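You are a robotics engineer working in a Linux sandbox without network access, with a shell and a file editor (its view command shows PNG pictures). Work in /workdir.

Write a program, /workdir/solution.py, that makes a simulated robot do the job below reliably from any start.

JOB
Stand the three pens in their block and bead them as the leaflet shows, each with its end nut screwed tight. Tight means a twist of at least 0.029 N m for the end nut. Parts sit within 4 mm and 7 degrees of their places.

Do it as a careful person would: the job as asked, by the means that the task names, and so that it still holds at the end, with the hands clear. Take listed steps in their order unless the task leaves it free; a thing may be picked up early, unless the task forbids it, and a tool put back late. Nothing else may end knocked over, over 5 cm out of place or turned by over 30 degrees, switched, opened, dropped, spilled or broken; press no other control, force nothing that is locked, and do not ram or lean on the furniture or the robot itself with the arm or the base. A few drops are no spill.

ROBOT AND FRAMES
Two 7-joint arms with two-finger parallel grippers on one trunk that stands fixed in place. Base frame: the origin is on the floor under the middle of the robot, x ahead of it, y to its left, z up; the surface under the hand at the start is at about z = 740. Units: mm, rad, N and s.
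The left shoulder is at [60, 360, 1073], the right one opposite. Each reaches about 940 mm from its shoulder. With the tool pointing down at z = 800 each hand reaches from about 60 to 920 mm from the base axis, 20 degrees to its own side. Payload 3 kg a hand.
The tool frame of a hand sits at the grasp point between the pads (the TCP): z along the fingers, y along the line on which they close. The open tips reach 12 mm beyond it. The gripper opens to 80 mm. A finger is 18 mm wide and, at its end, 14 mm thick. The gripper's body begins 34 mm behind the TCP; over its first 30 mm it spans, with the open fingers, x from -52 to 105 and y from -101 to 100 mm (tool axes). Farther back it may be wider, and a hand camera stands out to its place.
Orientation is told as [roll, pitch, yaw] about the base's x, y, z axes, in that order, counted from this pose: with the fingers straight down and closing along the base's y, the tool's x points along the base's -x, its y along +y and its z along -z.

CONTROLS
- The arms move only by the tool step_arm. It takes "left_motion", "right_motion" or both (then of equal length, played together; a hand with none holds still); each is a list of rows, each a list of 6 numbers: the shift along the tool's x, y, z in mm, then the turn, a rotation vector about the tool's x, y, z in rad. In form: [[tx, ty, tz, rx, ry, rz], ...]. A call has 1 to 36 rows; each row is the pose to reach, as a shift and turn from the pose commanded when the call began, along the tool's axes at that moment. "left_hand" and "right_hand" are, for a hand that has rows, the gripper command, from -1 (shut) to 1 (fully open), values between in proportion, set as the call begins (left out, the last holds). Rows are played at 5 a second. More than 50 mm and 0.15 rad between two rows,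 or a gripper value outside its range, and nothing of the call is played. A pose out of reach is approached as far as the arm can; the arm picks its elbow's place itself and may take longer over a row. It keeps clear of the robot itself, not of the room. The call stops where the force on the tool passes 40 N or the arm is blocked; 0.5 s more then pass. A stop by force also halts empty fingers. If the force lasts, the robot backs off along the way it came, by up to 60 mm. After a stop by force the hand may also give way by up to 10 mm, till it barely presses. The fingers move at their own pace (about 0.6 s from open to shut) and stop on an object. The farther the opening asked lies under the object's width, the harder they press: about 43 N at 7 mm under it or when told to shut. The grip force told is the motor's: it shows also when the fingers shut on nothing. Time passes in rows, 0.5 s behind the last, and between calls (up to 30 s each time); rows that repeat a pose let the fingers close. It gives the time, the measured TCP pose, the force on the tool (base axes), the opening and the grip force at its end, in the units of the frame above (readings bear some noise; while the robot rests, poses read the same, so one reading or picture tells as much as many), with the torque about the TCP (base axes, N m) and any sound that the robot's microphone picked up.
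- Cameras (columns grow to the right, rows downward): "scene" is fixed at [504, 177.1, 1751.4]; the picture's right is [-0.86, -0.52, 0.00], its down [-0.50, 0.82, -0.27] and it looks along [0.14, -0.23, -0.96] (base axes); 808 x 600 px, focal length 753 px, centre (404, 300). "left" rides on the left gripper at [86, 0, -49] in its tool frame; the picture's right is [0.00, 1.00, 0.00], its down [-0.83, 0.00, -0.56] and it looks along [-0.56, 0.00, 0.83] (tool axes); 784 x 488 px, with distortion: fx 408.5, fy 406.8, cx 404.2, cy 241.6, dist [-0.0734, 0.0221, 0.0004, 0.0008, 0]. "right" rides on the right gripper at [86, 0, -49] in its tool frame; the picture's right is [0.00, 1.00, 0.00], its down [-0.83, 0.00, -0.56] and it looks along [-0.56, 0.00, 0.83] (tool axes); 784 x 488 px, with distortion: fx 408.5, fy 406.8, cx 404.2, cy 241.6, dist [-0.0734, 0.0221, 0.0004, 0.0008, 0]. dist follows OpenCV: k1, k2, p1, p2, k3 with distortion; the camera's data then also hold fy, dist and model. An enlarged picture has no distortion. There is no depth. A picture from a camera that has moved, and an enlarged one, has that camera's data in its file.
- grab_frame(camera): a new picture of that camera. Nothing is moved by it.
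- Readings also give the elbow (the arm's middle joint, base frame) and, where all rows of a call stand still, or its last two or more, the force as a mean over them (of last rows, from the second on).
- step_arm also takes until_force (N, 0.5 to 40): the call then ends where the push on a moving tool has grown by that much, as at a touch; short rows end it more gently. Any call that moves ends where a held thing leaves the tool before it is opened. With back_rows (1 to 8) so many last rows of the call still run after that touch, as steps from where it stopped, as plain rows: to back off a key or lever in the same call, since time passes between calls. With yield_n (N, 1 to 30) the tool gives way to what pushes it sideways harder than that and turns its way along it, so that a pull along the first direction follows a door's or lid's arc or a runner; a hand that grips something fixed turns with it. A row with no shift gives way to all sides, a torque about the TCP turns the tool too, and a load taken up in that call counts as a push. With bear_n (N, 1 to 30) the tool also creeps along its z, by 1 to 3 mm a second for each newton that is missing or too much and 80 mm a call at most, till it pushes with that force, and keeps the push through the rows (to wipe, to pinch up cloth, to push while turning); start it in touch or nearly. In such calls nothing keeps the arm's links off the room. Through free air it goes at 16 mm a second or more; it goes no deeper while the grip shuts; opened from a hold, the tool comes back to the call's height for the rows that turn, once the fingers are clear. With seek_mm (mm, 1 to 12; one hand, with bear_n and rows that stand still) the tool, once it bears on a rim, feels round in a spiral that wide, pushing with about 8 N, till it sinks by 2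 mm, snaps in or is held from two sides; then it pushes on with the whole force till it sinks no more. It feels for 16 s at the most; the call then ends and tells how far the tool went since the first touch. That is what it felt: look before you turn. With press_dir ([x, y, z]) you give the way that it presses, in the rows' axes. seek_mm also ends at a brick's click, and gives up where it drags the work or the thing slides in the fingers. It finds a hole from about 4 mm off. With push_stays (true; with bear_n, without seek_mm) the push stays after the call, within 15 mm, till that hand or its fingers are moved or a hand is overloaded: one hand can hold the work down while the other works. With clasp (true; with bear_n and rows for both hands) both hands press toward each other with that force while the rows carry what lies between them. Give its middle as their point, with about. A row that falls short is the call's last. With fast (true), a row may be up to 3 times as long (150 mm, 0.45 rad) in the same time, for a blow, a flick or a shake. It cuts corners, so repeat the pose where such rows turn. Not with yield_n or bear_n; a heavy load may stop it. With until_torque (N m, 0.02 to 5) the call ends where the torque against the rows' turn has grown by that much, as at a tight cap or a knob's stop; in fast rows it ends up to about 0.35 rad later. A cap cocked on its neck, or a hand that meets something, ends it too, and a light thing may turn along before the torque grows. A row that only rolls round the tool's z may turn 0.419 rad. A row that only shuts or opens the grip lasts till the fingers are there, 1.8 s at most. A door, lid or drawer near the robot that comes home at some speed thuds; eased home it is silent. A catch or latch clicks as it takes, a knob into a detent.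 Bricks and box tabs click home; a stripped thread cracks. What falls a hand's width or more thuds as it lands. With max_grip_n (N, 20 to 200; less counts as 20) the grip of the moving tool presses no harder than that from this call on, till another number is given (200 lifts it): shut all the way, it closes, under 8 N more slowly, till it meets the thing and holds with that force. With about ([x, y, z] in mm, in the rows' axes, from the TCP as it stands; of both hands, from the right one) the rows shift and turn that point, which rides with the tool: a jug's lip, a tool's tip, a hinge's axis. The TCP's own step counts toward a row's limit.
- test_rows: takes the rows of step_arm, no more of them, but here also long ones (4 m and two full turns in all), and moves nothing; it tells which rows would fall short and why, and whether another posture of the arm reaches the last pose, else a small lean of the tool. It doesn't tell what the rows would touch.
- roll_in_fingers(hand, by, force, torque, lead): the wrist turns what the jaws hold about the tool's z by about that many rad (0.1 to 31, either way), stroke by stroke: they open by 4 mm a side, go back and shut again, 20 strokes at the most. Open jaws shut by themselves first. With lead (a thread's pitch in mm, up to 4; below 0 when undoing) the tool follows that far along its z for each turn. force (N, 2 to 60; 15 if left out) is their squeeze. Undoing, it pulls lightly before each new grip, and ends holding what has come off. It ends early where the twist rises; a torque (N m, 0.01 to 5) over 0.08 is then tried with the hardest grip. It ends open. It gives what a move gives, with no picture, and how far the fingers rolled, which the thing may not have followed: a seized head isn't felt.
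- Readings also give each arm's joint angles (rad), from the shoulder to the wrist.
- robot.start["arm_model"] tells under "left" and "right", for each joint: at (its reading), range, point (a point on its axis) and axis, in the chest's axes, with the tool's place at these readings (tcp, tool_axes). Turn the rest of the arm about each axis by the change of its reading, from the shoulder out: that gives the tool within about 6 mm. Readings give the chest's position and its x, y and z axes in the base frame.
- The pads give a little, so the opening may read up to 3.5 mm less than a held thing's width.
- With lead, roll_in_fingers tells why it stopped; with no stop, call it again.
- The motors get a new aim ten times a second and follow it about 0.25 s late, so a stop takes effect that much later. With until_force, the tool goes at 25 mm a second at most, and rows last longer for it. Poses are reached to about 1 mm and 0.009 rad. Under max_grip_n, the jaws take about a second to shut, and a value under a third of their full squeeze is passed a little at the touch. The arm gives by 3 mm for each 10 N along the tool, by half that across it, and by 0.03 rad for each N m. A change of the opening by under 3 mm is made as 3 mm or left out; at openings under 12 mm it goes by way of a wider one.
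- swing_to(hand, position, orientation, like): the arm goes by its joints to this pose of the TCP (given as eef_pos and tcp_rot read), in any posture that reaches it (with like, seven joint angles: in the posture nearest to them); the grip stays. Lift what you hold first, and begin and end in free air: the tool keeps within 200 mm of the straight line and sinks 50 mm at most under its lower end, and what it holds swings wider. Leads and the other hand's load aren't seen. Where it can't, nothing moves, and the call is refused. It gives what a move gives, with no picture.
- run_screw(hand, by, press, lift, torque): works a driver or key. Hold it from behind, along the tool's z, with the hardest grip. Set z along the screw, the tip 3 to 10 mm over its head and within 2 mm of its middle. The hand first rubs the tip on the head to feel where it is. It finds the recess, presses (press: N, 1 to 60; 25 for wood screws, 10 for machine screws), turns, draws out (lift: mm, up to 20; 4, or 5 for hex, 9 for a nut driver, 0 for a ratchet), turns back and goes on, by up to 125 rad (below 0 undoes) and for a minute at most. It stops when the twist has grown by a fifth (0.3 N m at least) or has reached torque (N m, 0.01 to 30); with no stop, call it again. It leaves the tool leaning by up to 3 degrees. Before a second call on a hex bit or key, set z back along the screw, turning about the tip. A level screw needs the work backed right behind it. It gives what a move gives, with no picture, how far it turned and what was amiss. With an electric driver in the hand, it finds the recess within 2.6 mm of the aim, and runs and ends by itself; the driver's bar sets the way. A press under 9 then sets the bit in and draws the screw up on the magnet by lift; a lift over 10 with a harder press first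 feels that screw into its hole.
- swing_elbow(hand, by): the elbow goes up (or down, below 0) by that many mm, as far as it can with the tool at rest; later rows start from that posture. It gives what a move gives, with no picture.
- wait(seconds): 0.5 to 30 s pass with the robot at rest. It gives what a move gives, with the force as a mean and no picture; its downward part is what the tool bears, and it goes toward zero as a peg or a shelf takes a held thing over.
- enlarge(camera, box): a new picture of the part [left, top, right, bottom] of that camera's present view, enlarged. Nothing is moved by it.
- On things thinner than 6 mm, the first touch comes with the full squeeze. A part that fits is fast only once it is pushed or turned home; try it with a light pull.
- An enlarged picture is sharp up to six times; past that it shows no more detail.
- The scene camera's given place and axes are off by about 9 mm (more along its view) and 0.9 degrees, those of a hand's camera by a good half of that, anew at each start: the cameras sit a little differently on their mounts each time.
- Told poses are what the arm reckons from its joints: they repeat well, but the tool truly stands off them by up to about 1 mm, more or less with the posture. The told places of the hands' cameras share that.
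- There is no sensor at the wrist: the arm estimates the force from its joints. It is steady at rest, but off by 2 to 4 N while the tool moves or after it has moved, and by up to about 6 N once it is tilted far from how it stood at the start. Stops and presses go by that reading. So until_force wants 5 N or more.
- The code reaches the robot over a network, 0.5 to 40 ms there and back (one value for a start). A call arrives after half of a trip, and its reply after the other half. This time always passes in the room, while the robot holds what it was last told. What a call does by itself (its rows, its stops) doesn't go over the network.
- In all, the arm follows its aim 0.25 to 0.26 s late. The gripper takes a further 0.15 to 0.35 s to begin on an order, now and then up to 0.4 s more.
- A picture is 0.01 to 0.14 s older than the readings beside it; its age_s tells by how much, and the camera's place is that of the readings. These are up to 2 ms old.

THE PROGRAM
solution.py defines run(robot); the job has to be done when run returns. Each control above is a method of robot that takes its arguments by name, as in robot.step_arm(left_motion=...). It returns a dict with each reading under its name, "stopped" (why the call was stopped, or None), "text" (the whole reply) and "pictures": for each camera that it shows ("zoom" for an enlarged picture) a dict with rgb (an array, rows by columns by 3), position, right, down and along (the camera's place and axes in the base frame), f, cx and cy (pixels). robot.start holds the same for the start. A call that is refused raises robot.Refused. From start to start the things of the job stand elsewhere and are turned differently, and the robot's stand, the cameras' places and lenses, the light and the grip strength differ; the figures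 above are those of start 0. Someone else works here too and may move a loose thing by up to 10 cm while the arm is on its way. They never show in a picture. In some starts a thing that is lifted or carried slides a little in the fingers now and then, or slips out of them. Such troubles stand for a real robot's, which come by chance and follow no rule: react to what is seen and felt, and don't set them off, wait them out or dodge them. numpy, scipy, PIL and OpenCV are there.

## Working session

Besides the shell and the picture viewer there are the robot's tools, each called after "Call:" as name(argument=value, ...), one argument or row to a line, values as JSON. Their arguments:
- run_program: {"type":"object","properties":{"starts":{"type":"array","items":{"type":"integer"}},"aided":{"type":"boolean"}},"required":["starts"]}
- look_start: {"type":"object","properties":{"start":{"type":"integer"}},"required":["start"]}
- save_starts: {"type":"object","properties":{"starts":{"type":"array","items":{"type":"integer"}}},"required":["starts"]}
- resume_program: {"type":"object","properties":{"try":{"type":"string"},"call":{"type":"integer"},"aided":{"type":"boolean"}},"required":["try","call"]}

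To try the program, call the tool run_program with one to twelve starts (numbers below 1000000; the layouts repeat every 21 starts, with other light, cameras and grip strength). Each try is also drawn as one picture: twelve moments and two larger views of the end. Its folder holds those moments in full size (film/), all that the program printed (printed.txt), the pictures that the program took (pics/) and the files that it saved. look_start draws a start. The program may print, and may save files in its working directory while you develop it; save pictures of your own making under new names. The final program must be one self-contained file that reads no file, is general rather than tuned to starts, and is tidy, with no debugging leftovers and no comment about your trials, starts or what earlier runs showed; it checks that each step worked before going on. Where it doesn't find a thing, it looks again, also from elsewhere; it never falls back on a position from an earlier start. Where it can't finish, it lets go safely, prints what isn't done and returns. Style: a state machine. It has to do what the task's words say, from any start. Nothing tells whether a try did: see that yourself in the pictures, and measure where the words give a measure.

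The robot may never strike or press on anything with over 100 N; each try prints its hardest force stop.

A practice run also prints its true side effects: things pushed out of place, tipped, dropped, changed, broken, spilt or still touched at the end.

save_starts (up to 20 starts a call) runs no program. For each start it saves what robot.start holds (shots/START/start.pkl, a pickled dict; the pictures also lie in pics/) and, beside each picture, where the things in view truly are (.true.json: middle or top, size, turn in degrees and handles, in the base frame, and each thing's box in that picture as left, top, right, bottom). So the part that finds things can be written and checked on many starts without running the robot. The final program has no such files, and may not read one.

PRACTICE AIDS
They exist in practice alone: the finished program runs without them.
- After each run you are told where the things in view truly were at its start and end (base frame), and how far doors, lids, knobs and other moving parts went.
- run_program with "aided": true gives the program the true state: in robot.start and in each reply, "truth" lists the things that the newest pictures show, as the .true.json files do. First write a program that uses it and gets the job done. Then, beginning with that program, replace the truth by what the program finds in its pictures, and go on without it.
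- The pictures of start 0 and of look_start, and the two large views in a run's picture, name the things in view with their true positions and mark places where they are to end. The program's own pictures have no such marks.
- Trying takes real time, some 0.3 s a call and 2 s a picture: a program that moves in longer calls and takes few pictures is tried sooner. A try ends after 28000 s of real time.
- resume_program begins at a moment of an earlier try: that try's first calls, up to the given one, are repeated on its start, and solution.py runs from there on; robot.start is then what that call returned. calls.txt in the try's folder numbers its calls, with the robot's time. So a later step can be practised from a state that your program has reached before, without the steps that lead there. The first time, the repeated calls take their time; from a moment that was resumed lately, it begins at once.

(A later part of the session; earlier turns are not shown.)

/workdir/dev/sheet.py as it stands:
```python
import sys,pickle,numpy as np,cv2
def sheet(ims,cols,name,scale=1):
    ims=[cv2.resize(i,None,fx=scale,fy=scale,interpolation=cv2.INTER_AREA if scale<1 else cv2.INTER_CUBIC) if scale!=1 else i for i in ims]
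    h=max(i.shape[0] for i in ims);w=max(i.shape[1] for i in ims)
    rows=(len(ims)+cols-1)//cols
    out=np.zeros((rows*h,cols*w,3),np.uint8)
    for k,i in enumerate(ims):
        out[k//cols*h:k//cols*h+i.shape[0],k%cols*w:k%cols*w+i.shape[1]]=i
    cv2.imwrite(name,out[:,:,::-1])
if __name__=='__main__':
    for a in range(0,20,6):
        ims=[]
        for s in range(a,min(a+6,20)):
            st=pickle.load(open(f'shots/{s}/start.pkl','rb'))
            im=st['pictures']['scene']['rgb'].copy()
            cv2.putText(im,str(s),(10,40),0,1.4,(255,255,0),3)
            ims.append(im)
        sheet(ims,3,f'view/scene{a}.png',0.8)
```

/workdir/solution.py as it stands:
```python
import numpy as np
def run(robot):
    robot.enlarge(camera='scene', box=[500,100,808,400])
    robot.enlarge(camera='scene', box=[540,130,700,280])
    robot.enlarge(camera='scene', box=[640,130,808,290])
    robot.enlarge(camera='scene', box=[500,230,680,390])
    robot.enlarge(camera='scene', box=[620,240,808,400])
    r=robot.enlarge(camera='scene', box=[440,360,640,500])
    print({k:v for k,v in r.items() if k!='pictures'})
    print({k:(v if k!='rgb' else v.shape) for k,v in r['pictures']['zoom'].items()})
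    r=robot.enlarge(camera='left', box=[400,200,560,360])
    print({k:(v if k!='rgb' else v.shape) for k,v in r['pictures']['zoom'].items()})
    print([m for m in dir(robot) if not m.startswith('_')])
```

View /workdir/view/a.png

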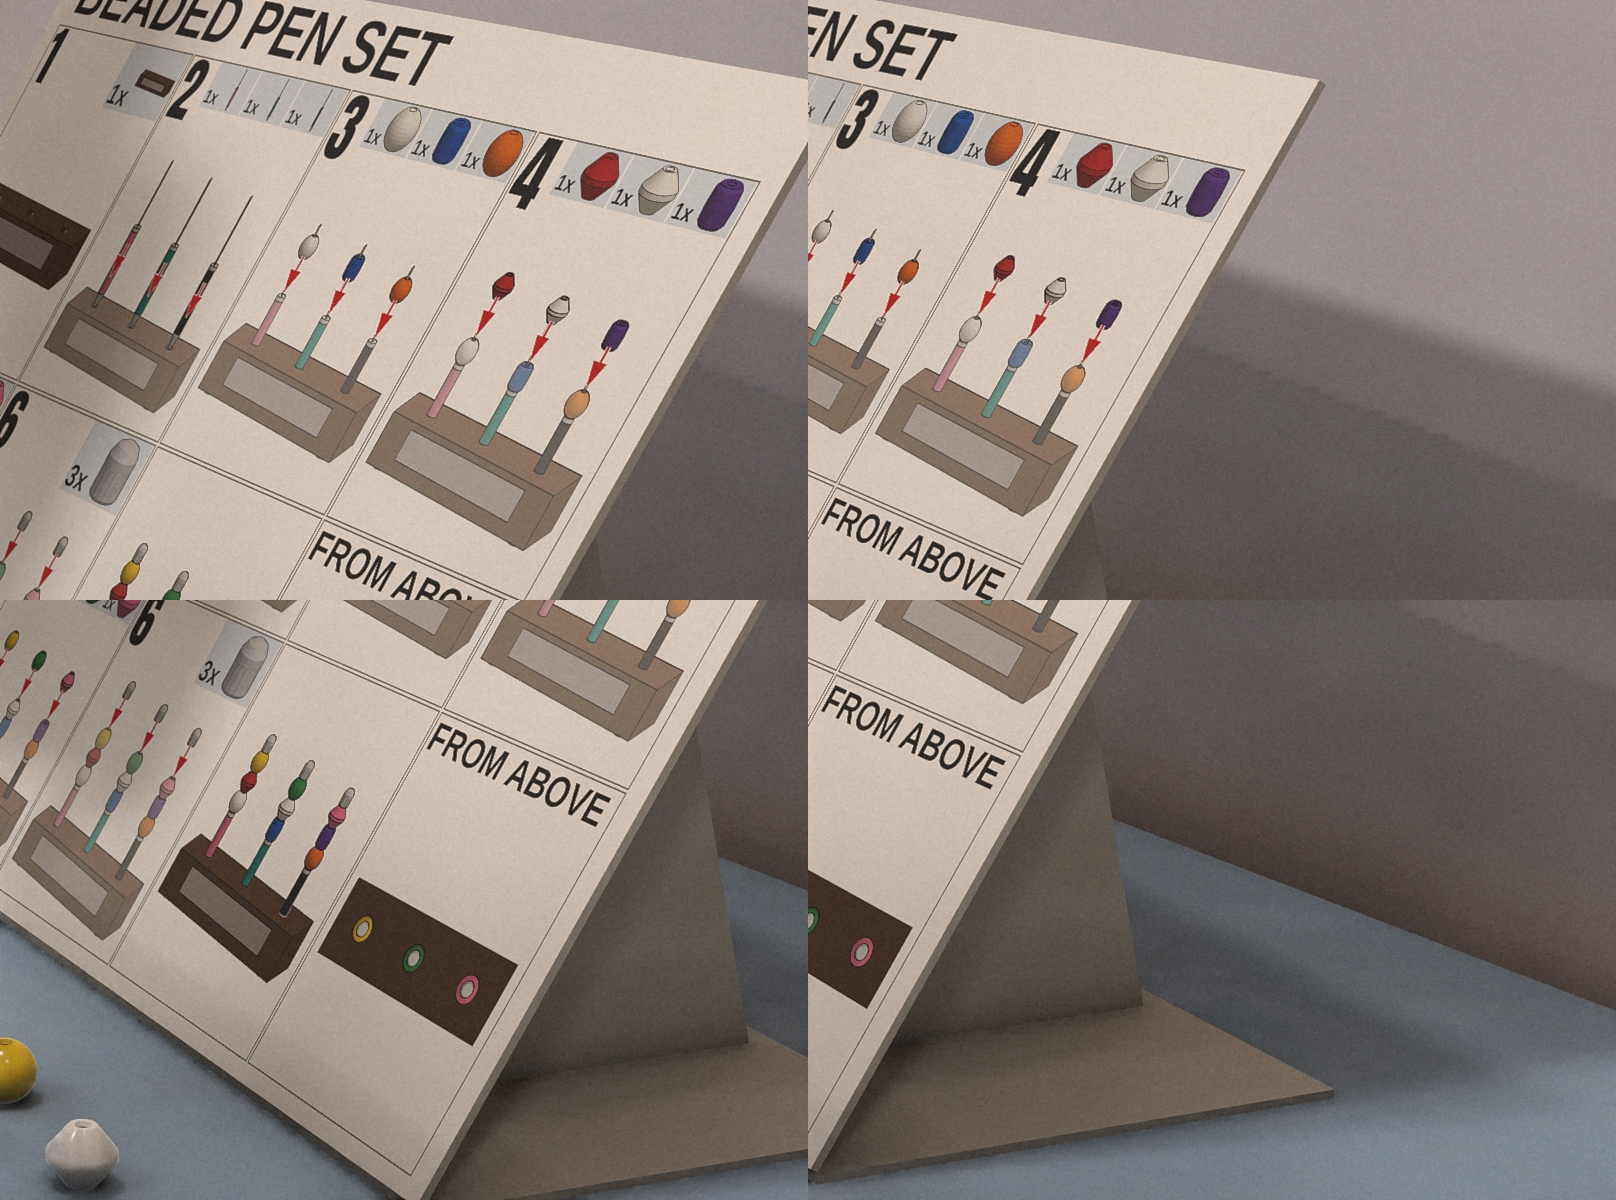

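View /workdir/runs/004_start2/pics/006_zoom.png

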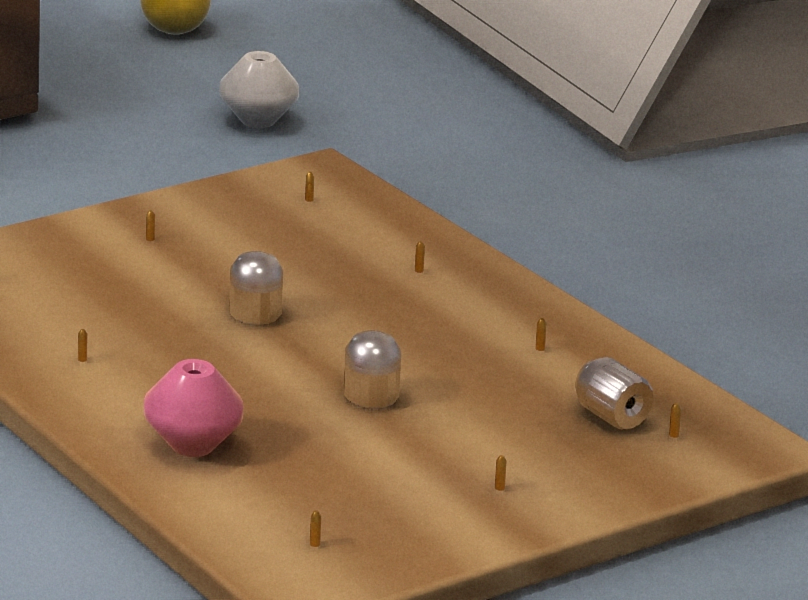

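View /workdir/runs/004_start2/film.png

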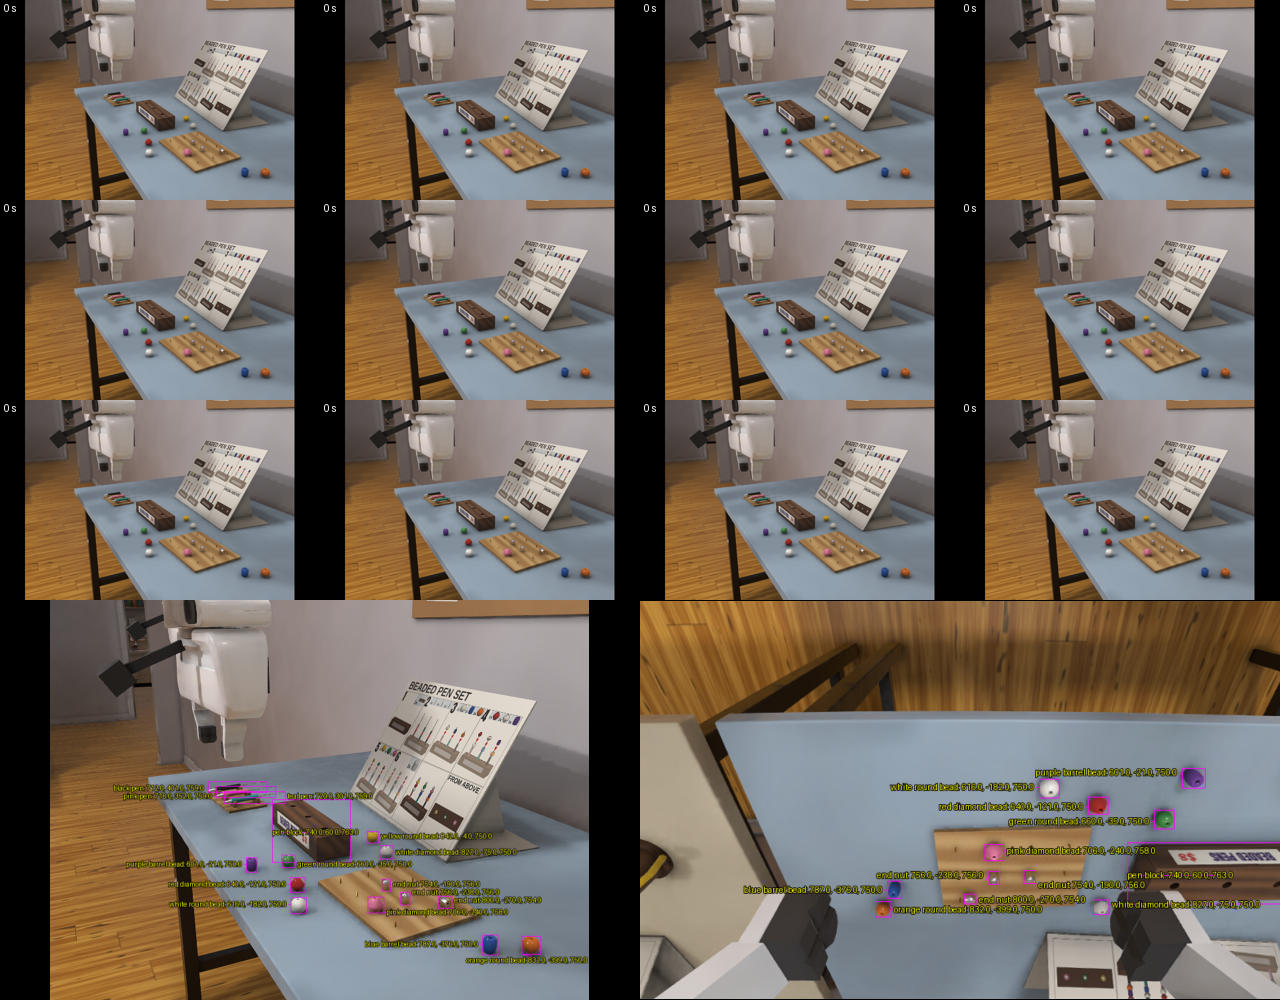

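```bash
cd /workdir; cat > dev/lib0.py <<'E'
import time, pickle, math
import numpy as np
import cv2
from scipy.spatial.transform import Rotation as Rot
np.set_printoptions(precision=2, suppress=True, linewidth=160)
R0=np.diag([-1.,1.,-1.])
def rpy2R(rpy): return Rot.from_euler('xyz',rpy).as_matrix()@R0
def R2rpy(R): return Rot.from_matrix(R@R0.T).as_euler('xyz')
def Rz(a): return Rot.from_euler('z',a).as_matrix()
def Ry(a): return Rot.from_euler('y',a).as_matrix()
def toolR(az,tilt):
    """camera side points to azimuth az (deg); fingers lean toward az by tilt (deg)"""
    return Rz(np.radians(az))@Ry(-np.radians(tilt))@np.diag([1.,-1.,-1.])
class Arm:
    def __init__(s,robot,side):
        s.robot=robot; s.side=side; s.take(robot.start); s.p=s.mp.copy(); s.R=s.mR.copy()
    def take(s,r):
        s.r=r
        s.mp=np.array(r[s.side+'_eef_pos']); s.mR=rpy2R(r[s.side+'_tcp_rot']); s.q=np.array(r[s.side+'_joint angles'])
        s.f=np.array(r[s.side+'_ft_force']); s.w=r[s.side+'_gripper_width']
    def rows(s,p,R,step=40,ang=0.13,hold=0):
        d=s.R.T@(p-s.p); rv=Rot.from_matrix(s.R.T@R).as_rotvec()
        n=int(max(1,np.ceil(np.linalg.norm(d)/step),np.ceil(np.linalg.norm(rv)/ang)))
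        rows=[list(map(float,np.r_[d,rv]*k/n)) for k in range(1,n+1)]
        return rows+[rows[-1]]*hold
    def go(s,p,R=None,step=40,ang=0.13,hold=0,grip=None,quiet=False,**kw):
        p=np.array(p,float); R=s.R if R is None else R
        rows=s.rows(p,R,step,ang,hold)
        if len(rows)>36:
            f=30/len(rows); pm=s.p+(p-s.p)*f; Rm=s.R@Rot.from_rotvec(Rot.from_matrix(s.R.T@R).as_rotvec()*f).as_matrix()
            r=s.go(pm,Rm,step,ang,0,grip,quiet,**kw)
            if r['stopped']: return r
            return s.go(p,R,step,ang,hold,grip,quiet,**kw)
        a={s.side+'_motion':rows}
        if grip is not None: a[s.side+'_hand']=float(np.clip(grip/40-1,-1,1))
        t=time.time()
        r=s.robot.step_arm(**a,**kw)
        s.take(r)
        e=s.mp-p; er=Rot.from_matrix(s.mR@R.T).as_rotvec()
        if not quiet: print(f"{s.side} go {p} n={len(rows)} t={r['time']} real={time.time()-t:.1f} err={e} rot={er*1000} F={s.f} T={np.array(r[s.side+'_torque'])} w={s.w} g={r[s.side+'_grip_force']} q={s.q} stop={r['stopped']}", [l for l in r['text'].split('\n') if not l.startswith(('left_','right_','time','chest'))])
        if r['stopped'] or kw.get('bear_n') or kw.get('yield_n'): s.p=s.mp.copy(); s.R=s.mR.copy()
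        else: s.p=p; s.R=R
        return r
    def swing(s,p,R,like=None):
        kw={} if like is None else {'like':list(map(float,like))}
        r=s.robot.swing_to(hand=s.side,position=list(map(float,p)),orientation=list(map(float,R2rpy(R))),**kw)
        s.take(r); s.p=np.array(p,float); s.R=R
        print(s.side,'swing',s.mp-p,s.q,r['time'],r['stopped'],[l for l in r['text'].split('\n') if not l.startswith(('left_','right_','time','chest'))])
        return r
def proj(pic,P):
    d=np.asarray(P,float)-pic['position']; x=d@pic['right']/(d@pic['along']); y=d@pic['down']/(d@pic['along'])
    if pic.get('dist') is not None:
        k1,k2,p1,p2,k3=pic['dist']; r2=x*x+y*y; s=1+k1*r2+k2*r2*r2+k3*r2**3
        x,y=x*s+2*p1*x*y+p2*(r2+2*x*x), y*s+p1*(r2+2*y*y)+2*p2*x*y
    return np.array([pic['cx']+pic['f']*x,pic['cy']+pic.get('fy',pic['f'])*y]).T
def zoom(robot,cam,pic,P,z=4):
    u,v=proj(pic,P); H,W=pic['rgb'].shape[:2]; w=W/z/2; h=H/z/2
    u=np.clip(u,w,W-w); v=np.clip(v,h,H-h)
    return robot.enlarge(camera=cam,box=[int(u-w),int(v-h),int(u+w),int(v+h)])['pictures']['zoom']
def truth(r): 
    t={}
    for th in r['truth']: t.setdefault(th['name'],[]).append(th)
    return t
E
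cat > dev/e1.py <<'E'
def run(robot):
    L=Arm(robot,'left'); Rr=Arm(robot,'right')
    T=truth(robot.start)
    pen=np.array(T['pink pen'][0]['centre']); blk=np.array(T['pen block'][0]['centre'])
    r=L.go(pen+[0,0,120],toolR(180,0)); print(r.keys(), r['pictures'].keys(), type(r['pictures']), type(r['pictures']['left']) if 'left' in r['pictures'] else None)
    t=time.time(); pic=robot.grab_frame(camera='left')['pictures']['left']; print('grab',time.time()-t)
    t=time.time(); zoom(robot,'left',pic,pen,2); print('zoom',time.time()-t)
    r=L.go(pen+[0,0,60],toolR(100,0))
    r=L.go(pen+[0,0,60],toolR(90,0))
    pic=robot.grab_frame(camera='left')['pictures']['left']
    for dx in (-55,0,55): zoom(robot,'left',pic,pen+[dx,0,0],4)
    L.go(pen+[0,0,150])
    L.go(blk+[0,0,150],toolR(180,0))
    L.go(blk+[60,0,80],toolR(180,0))
    pic=robot.grab_frame(camera='left')['pictures']['left']
    zoom(robot,'left',pic,blk+[0,0,23],5)
    t=time.time(); r=robot.test_rows(left_motion=[[0,0,10,0,0,0],[-400,0,0,0,0,0]]); print(r, time.time()-t)
    L.go(blk+[0,0,80],toolR(90,0))
    L.go(blk+[0,0,12],step=15)
    L.go(L.p,grip=0,hold=6)
    print(robot.wait(seconds=1)['left_ft_force'])
    L.go(blk+[0,0,50],step=10)
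    print(robot.wait(seconds=1)['left_ft_force'])
    L.go(blk+[-100,100,50],toolR(130,0),step=20)
    L.go(blk+[-100,100,8],step=5,until_force=5)
    L.go(L.p,grip=80,hold=4)
    L.go(L.p+[0,0,100])
E
cat dev/lib0.py dev/e1.py > solution.py
```

```text
(no output)
```

Call:
run_program(
  starts=[2],
  aided=true,
)

```text
start 2: the program ran to its end; ended at 30 s after 25 calls; force stops 0; side effects: none; picture: runs/005_start2/film.png
truly, at the start (base frame, mm): pen block middle [740.0, 60.0, 763.0], turned -90.0 degrees; pink pen middle [716.0, 352.0, 759.0], turned -85.0 degrees; white round bead middle [616.0, -182.0, 750.0], turned -64.0 degrees; red diamond bead middle [640.0, -121.0, 750.0], turned -36.0 degrees; yellow round bead middle [842.0, -4.0, 750.0], turned -24.0 degrees; teal pen middle [720.0, 301.0, 759.0], turned -85.0 degrees; blue barrel bead middle [787.0, -376.0, 750.0], turned -138.0 degrees; white diamond bead middle [827.0, -75.0, 750.0], turned 94.0 degrees; green round bead middle [660.0, -35.0, 750.0], turned 77.0 degrees; black pen middle [712.0, 401.0, 759.0], turned -85.0 degrees; orange round bead middle [832.0, -399.0, 750.0], turned 154.0 degrees; purple barrel bead middle [601.0, -21.0, 750.0], turned -171.0 degrees; pink diamond bead middle [706.0, -240.0, 758.0], turned -88.0 degrees; end nut middle [756.0, -238.0, 756.0], turned -88.0 degrees; end nut middle [754.0, -190.0, 756.0], turned -88.0 degrees; end nut middle [800.0, -270.0, 754.0], turned -89.0 degrees
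truly, at the end (base frame, mm): pen block middle [641.0, 160.0, 763.0], turned -50.0 degrees; pink pen middle [716.0, 352.0, 759.0], turned -85.0 degrees; white round bead middle [616.0, -182.0, 750.0], turned -64.0 degrees; red diamond bead middle [640.0, -121.0, 750.0], turned -36.0 degrees; yellow round bead middle [842.0, -4.0, 750.0], turned -24.0 degrees; teal pen middle [720.0, 301.0, 759.0], turned -85.0 degrees; blue barrel bead middle [787.0, -376.0, 750.0], turned -138.0 degrees; white diamond bead middle [827.0, -75.0, 750.0], turned 94.0 degrees; green round bead middle [660.0, -35.0, 750.0], turned 77.0 degrees; black pen middle [712.0, 401.0, 759.0], turned -85.0 degrees; orange round bead middle [832.0, -399.0, 750.0], turned 154.0 degrees; purple barrel bead middle [601.0, -21.0, 750.0], turned -171.0 degrees; pink diamond bead middle [706.0, -240.0, 758.0], turned -88.0 degrees; end nut middle [756.0, -238.0, 756.0], turned -88.0 degrees; end nut middle [754.0, -190.0, 756.0], turned -88.0 degrees; end nut middle [800.0, -270.0, 754.0], turned -89.0 degrees
 0.14536833763122559
left go [740.  60. 843.] n=13 t=14.5 real=2.0 err=[0.  0.8 0. ] rot=[ 5.   2.  -0.2] F=[0.6 0.  0.4] T=[ 0.15 -0.14 -0.02] w=80.0 g=0.1 q=[ 0.18  0.92  0.33  1.31 -0.32  0.97 -1.  ] stop=None ["left joints allow a turn about the tool's z of: [2.793, -3.491]"]
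left go [740.  60. 775.] n=5 t=16.0 real=1.0 err=[-0.1  0.   0.1] rot=[5.   2.01 2.8 ] F=[-0.1  0.   1.4] T=[ 0.16 -0.15 -0.05] w=80.0 g=0.0 q=[ 0.2   1.04  0.3   1.26 -0.34  0.89 -0.99] stop=None ["left joints allow a turn about the tool's z of: [2.793, -3.491]"]
left go [740.  60. 775.] n=7 t=18.3 real=2.8 err=[-0.4  0.   0.1] rot=[2.  0.  1.8] F=[ 0.8 -0.2  0. ] T=[ 0.04 -0.06 -0.07] w=64.0 g=32.8 q=[ 0.2   1.04  0.3   1.27 -0.34  0.88 -0.99] stop=None ["left joints allow a turn about the tool's z of: [2.793, -3.491]"]
[0.3, 0.1, -0.4]
left go [740.  60. 813.] n=4 t=21.1 real=1.6 err=[ 0.2  0.8 -0.6] rot=[2.  0.  1.8] F=[ 0.4  1.1 -4.3] T=[-0.05 -0.11 -0.11] w=64.0 g=33.4 q=[ 0.19  0.97  0.31  1.3  -0.33  0.93 -1.  ] stop=None ["left joints allow a turn about the tool's z of: [2.793, -3.491]"]
[0.4, 1.0, -3.9]
left go [640. 160. 813.] n=8 t=24.8 real=3.1 err=[0.4 0.7 0.3] rot=[-4.23  0.37  1.66] F=[ 0.6 -1.4 -3. ] T=[ 0.38 -0.05 -0.1 ] w=64.0 g=33.0 q=[ 0.13  0.59  0.2   1.97 -0.19  0.6  -0.41] stop=None ["left joints allow a turn about the tool's z of: [3.665, -3.142]"]
left go [640. 160. 771.] n=9 t=27.3 real=3.7 err=[0.2 0.6 4. ] rot=[-4.35 -1.04 -0.34] F=[ 0.3 -0.7 -2.9] T=[ 0.07 -0.06  0.54] w=64.0 g=33.0 q=[ 0.14  0.67  0.18  1.94 -0.21  0.54 -0.4 ] stop=stopped in row 9 (left hand): the force on the tool changed by as much as was asked; the commanded pose now lies on the row's line, as far along as the tool got ["left joints allow a turn about the tool's z of: [3.665, -3.142]", "stopped in row 9 (left hand): the force on the tool changed by as much as was asked; the commanded pose now lies on the row's line, as far along as the tool got"]
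left go [640.2 160.6 775. ] n=5 t=29.2 real=1.4 err=[-0.1  0.   0. ] rot=[ 1.53  1.29 -0.  ] F=[ 0.6 -0.9  0.3] T=[ 0.13 -0.07  0.55] w=80.0 g=0.1 q=[ 0.14  0.68  0.18  1.94 -0.21  0.54 -0.4 ] stop=None ["left joints allow a turn about the tool's z of: [3.665, -3.142]"]
left go [640.2 160.6 875. ] n=3 t=30.3 real=0.7 err=[-0.6 -0.6  0.2] rot=[ 0.77  0.64 -1.  ] F=[ 0.4 -0.1  0.5] T=[ 0.25 -0.02 -0.13] w=80.0 g=0.1 q=[ 0.11  0.47  0.23  1.98 -0.15  0.71 -0.44] stop=None ["left joints allow a turn about the tool's z of: [3.665, -3.142]"]
```

```bash
cd /workdir; d=$(ls -d runs/* | tail -1); cat $d/printed.txt | cut -c1-600; ls $d/pics | grep png
```

```text
left go [716. 352. 879.] n=7 t=2.0 real=1.2 err=[-0.2  0.3  0.1] rot=[ 0.  2. -2.] F=[ 0.9 -0.1  0.9] T=[ 0.06 -0.02 -0.03] w=80.0 g=0.0 q=[ 0.02  0.56 -0.01  1.79  0.01  0.79  0.  ] stop=None ["left joints allow a turn about the tool's z of: [4.189, -2.618]"]
dict_keys(['stopped', 'text', 'time', 'left_eef_pos', 'left_tcp_rot', 'left_ft_force', 'left_torque', 'left_gripper_width', 'left_grip_force', 'left_joint angles', 'left_elbow', 'right_eef_pos', 'right_tcp_rot', 'right_ft_force', 'right_torque', 'right_gripper_width', 'right_grip_force', 'right_joint angles', 'right_elbow', "left joints allow a turn about the tool's z of", 'chest position', 'chest axes', 'truth', 'pictures']) dict_keys([]) <class 'dict'> None
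grab 0.7167201042175293
zoom 0.5491397380828857
left go [716. 352. 819.] n=11 t=4.8 real=1.7 err=[-0.4  0.1  0.3] rot=[ 5.27 -1.11 -1.74] F=[0.6 0.1 0.3] T=[0.13 0.03 0.27] w=80.0 g=0.1 q=[-0.2   0.68  0.23  1.78 -0.23  0.7  -1.24] stop=None ["left joints allow a turn about the tool's z of: [2.793, -4.014]"]
left go [716. 352. 819.] n=2 t=5.7 real=0.6 err=[ 0.3  0.5 -0.1] rot=[ 0.   2.  -0.2] F=[-0.7  0.7  1.5] T=[ 0.01 -0.26  0.02] w=80.0 g=0.1 q=[-0.23  0.69  0.27  1.78 -0.26  0.71 -1.4 ] stop=None ["left joints allow a turn about the tool's z of: [2.618, -4.189]"]
left go [716. 352. 909.] n=3 t=6.9 real=0.7 err=[0.3 0.2 0.4] rot=[-0.   2.   1.8] F=[ 0.7  0.6 -0.4] T=[ 0.11 -0.15  0.08] w=80.0 g=0.1 q=[-0.26  0.53  0.31  1.78 -0.21  0.86 -1.43] stop=None ["left joints allow a turn about the tool's z of: [2.618, -4.189]"]
left go [740.  60. 913.] n=13 t=10.0 real=1.8 err=[-0.6  0.7 -0.5] rot=[ 4.    3.   -0.01] F=[-0.4  1.1 -0.3] T=[ 0.   -0.2   0.11] w=80.0 g=0.0 q=[ 0.35  0.78  0.09  1.31 -0.07  1.06  0.45] stop=None ["left joints allow a turn about the tool's z of: [4.363, -1.745]"]
left go [800.  60. 843.] n=3 t=11.3 real=0.7 err=[-0.1 -0.3 -0.3] rot=[-0.  2.  3.] F=[1.4 0.6 0.3] T=[0.08 0.01 0.11] w=80.0 g=0.0 q=[ 0.35  1.18  0.07  0.77 -0.07  1.19  0.41] stop=None ["left joints allow a turn about the tool's z of: [4.189, -1.745]"]
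{'stopped': None, 'text': 'left hand would fall short: row 2 (row 2: the arm is stretched; short by 391.0 mm and 0.0 rad; no clear posture reaches the last pose from here)', 'left hand would fall short': 'row 2 (row 2: the arm is stretched; short by 391.0 mm and 0.0 rad; no clear posture reaches the last pose from here)', 'truth': [{'name': 'pen block', 'centre': [740.0, 60.0, 763.0], 'size': [210.0, 64.0, 46.0], 'yaw': -90.0, 'tilt': 0, 'foot_top_z': [740.0, 786.0]}, {'name': 'pink pen', 'centre': [716.0, 352.0, 759.0], 'size': [11.0, 11.0, 148.0], 'yaw': -85.0, 'tilt': 90, 'foot_top_z': [753
left go [740.  60. 843.] n=13 t=14.5 real=2.0 err=[0.  0.8 0. ] rot=[ 5.   2.  -0.2] F=[0.6 0.  0.4] T=[ 0.15 -0.14 -0.02] w=80.0 g=0.1 q=[ 0.18  0.92  0.33  1.31 -0.32  0.97 -1.  ] stop=None ["left joints allow a turn about the tool's z of: [2.793, -3.491]"]
left go [740.  60. 775.] n=5 t=16.0 real=1.0 err=[-0.1  0.   0.1] rot=[5.   2.01 2.8 ] F=[-0.1  0.   1.4] T=[ 0.16 -0.15 -0.05] w=80.0 g=0.0 q=[ 0.2   1.04  0.3   1.26 -0.34  0.89 -0.99] stop=None ["left joints allow a turn about the tool's z of: [2.793, -3.491]"]
left go [740.  60. 775.] n=7 t=18.3 real=2.8 err=[-0.4  0.   0.1] rot=[2.  0.  1.8] F=[ 0.8 -0.2  0. ] T=[ 0.04 -0.06 -0.07] w=64.0 g=32.8 q=[ 0.2   1.04  0.3   1.27 -0.34  0.88 -0.99] stop=None ["left joints allow a turn about the tool's z of: [2.793, -3.491]"]
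[0.3, 0.1, -0.4]
left go [740.  60. 813.] n=4 t=21.1 real=1.6 err=[ 0.2  0.8 -0.6] rot=[2.  0.  1.8] F=[ 0.4  1.1 -4.3] T=[-0.05 -0.11 -0.11] w=64.0 g=33.4 q=[ 0.19  0.97  0.31  1.3  -0.33  0.93 -1.  ] stop=None ["left joints allow a turn about the tool's z of: [2.793, -3.491]"]
[0.4, 1.0, -3.9]
left go [640. 160. 813.] n=8 t=24.8 real=3.1 err=[0.4 0.7 0.3] rot=[-4.23  0.37  1.66] F=[ 0.6 -1.4 -3. ] T=[ 0.38 -0.05 -0.1 ] w=64.0 g=33.0 q=[ 0.13  0.59  0.2   1.97 -0.19  0.6  -0.41] stop=None ["left joints allow a turn about the tool's z of: [3.665, -3.142]"]
left go [640. 160. 771.] n=9 t=27.3 real=3.7 err=[0.2 0.6 4. ] rot=[-4.35 -1.04 -0.34] F=[ 0.3 -0.7 -2.9] T=[ 0.07 -0.06  0.54] w=64.0 g=33.0 q=[ 0.14  0.67  0.18  1.94 -0.21  0.54 -0.4 ] stop=stopped in row 9 (left hand): the force on the tool changed by as much as was asked; the commanded pose now lies on the row's line, as far along as the tool got ["left joints allow a turn about the tool's z of: [3.665, -3.142]", "stopped in row 9 (left hand): the force on the tool changed by as much as was asked; the commanded pose now lies on the row's line, as far along as the tool got"]
left go [640.2 160.6 775. ] n=5 t=29.2 real=1.4 err=[-0.1  0.   0. ] rot=[ 1.53  1.29 -0.  ] F=[ 0.6 -0.9  0.3] T=[ 0.13 -0.07  0.55] w=80.0 g=0.1 q=[ 0.14  0.68  0.18  1.94 -0.21  0.54 -0.4 ] stop=None ["left joints allow a turn about the tool's z of: [3.665, -3.142]"]
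left go [640.2 160.6 875. ] n=3 t=30.3 real=0.7 err=[-0.6 -0.6  0.2] rot=[ 0.77  0.64 -1.  ] F=[ 0.4 -0.1  0.5] T=[ 0.25 -0.02 -0.13] w=80.0 g=0.1 q=[ 0.11  0.47  0.23  1.98 -0.15  0.71 -0.44] stop=None ["left joints allow a turn about the tool's z of: [3.665, -3.142]"]
000_left.png
000_right.png
000_scene.png
002_left.png
003_zoom.png
007_left.png
008_zoom.png
009_zoom.png
010_zoom.png
015_left.png
016_zoom.png
```

```bash
cd /workdir; cat > dev/show.py <<'E'
import sys,glob,cv2,os
sys.path.insert(0,'/workdir/dev')
from sheet import sheet
# usage: show.py run cols scale n1 n2 ...
run=sys.argv[1]
d=sorted(glob.glob('/workdir/runs/*'))[-1] if run=='last' else glob.glob(f'/workdir/runs/{int(run):03d}_*')[0]
cols=int(sys.argv[2]); sc=float(sys.argv[3])
fs=[]
allf=sorted(glob.glob(d+'/pics/*.png'),key=lambda f:int(os.path.basename(f).split('_')[0]))
for a in sys.argv[4:]:
    if '-' in a:
        lo,hi=map(int,a.split('-')); fs+=[f for f in allf if lo<=int(os.path.basename(f).split('_')[0])<=hi]
    else: fs+=[f for f in allf if int(os.path.basename(f).split('_')[0])==int(a)]
ims=[]
for f in fs:
    im=cv2.imread(f)[:,:,::-1].copy(); cv2.putText(im,os.path.basename(f)[:-4],(5,25),0,0.9,(255,255,0),2); ims.append(im)
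sheet(ims,cols,'/workdir/view/a.png',sc); print(len(ims))
E
python3 dev/show.py last 2 1 2 3 8 9 10 16
```

```text
6
```

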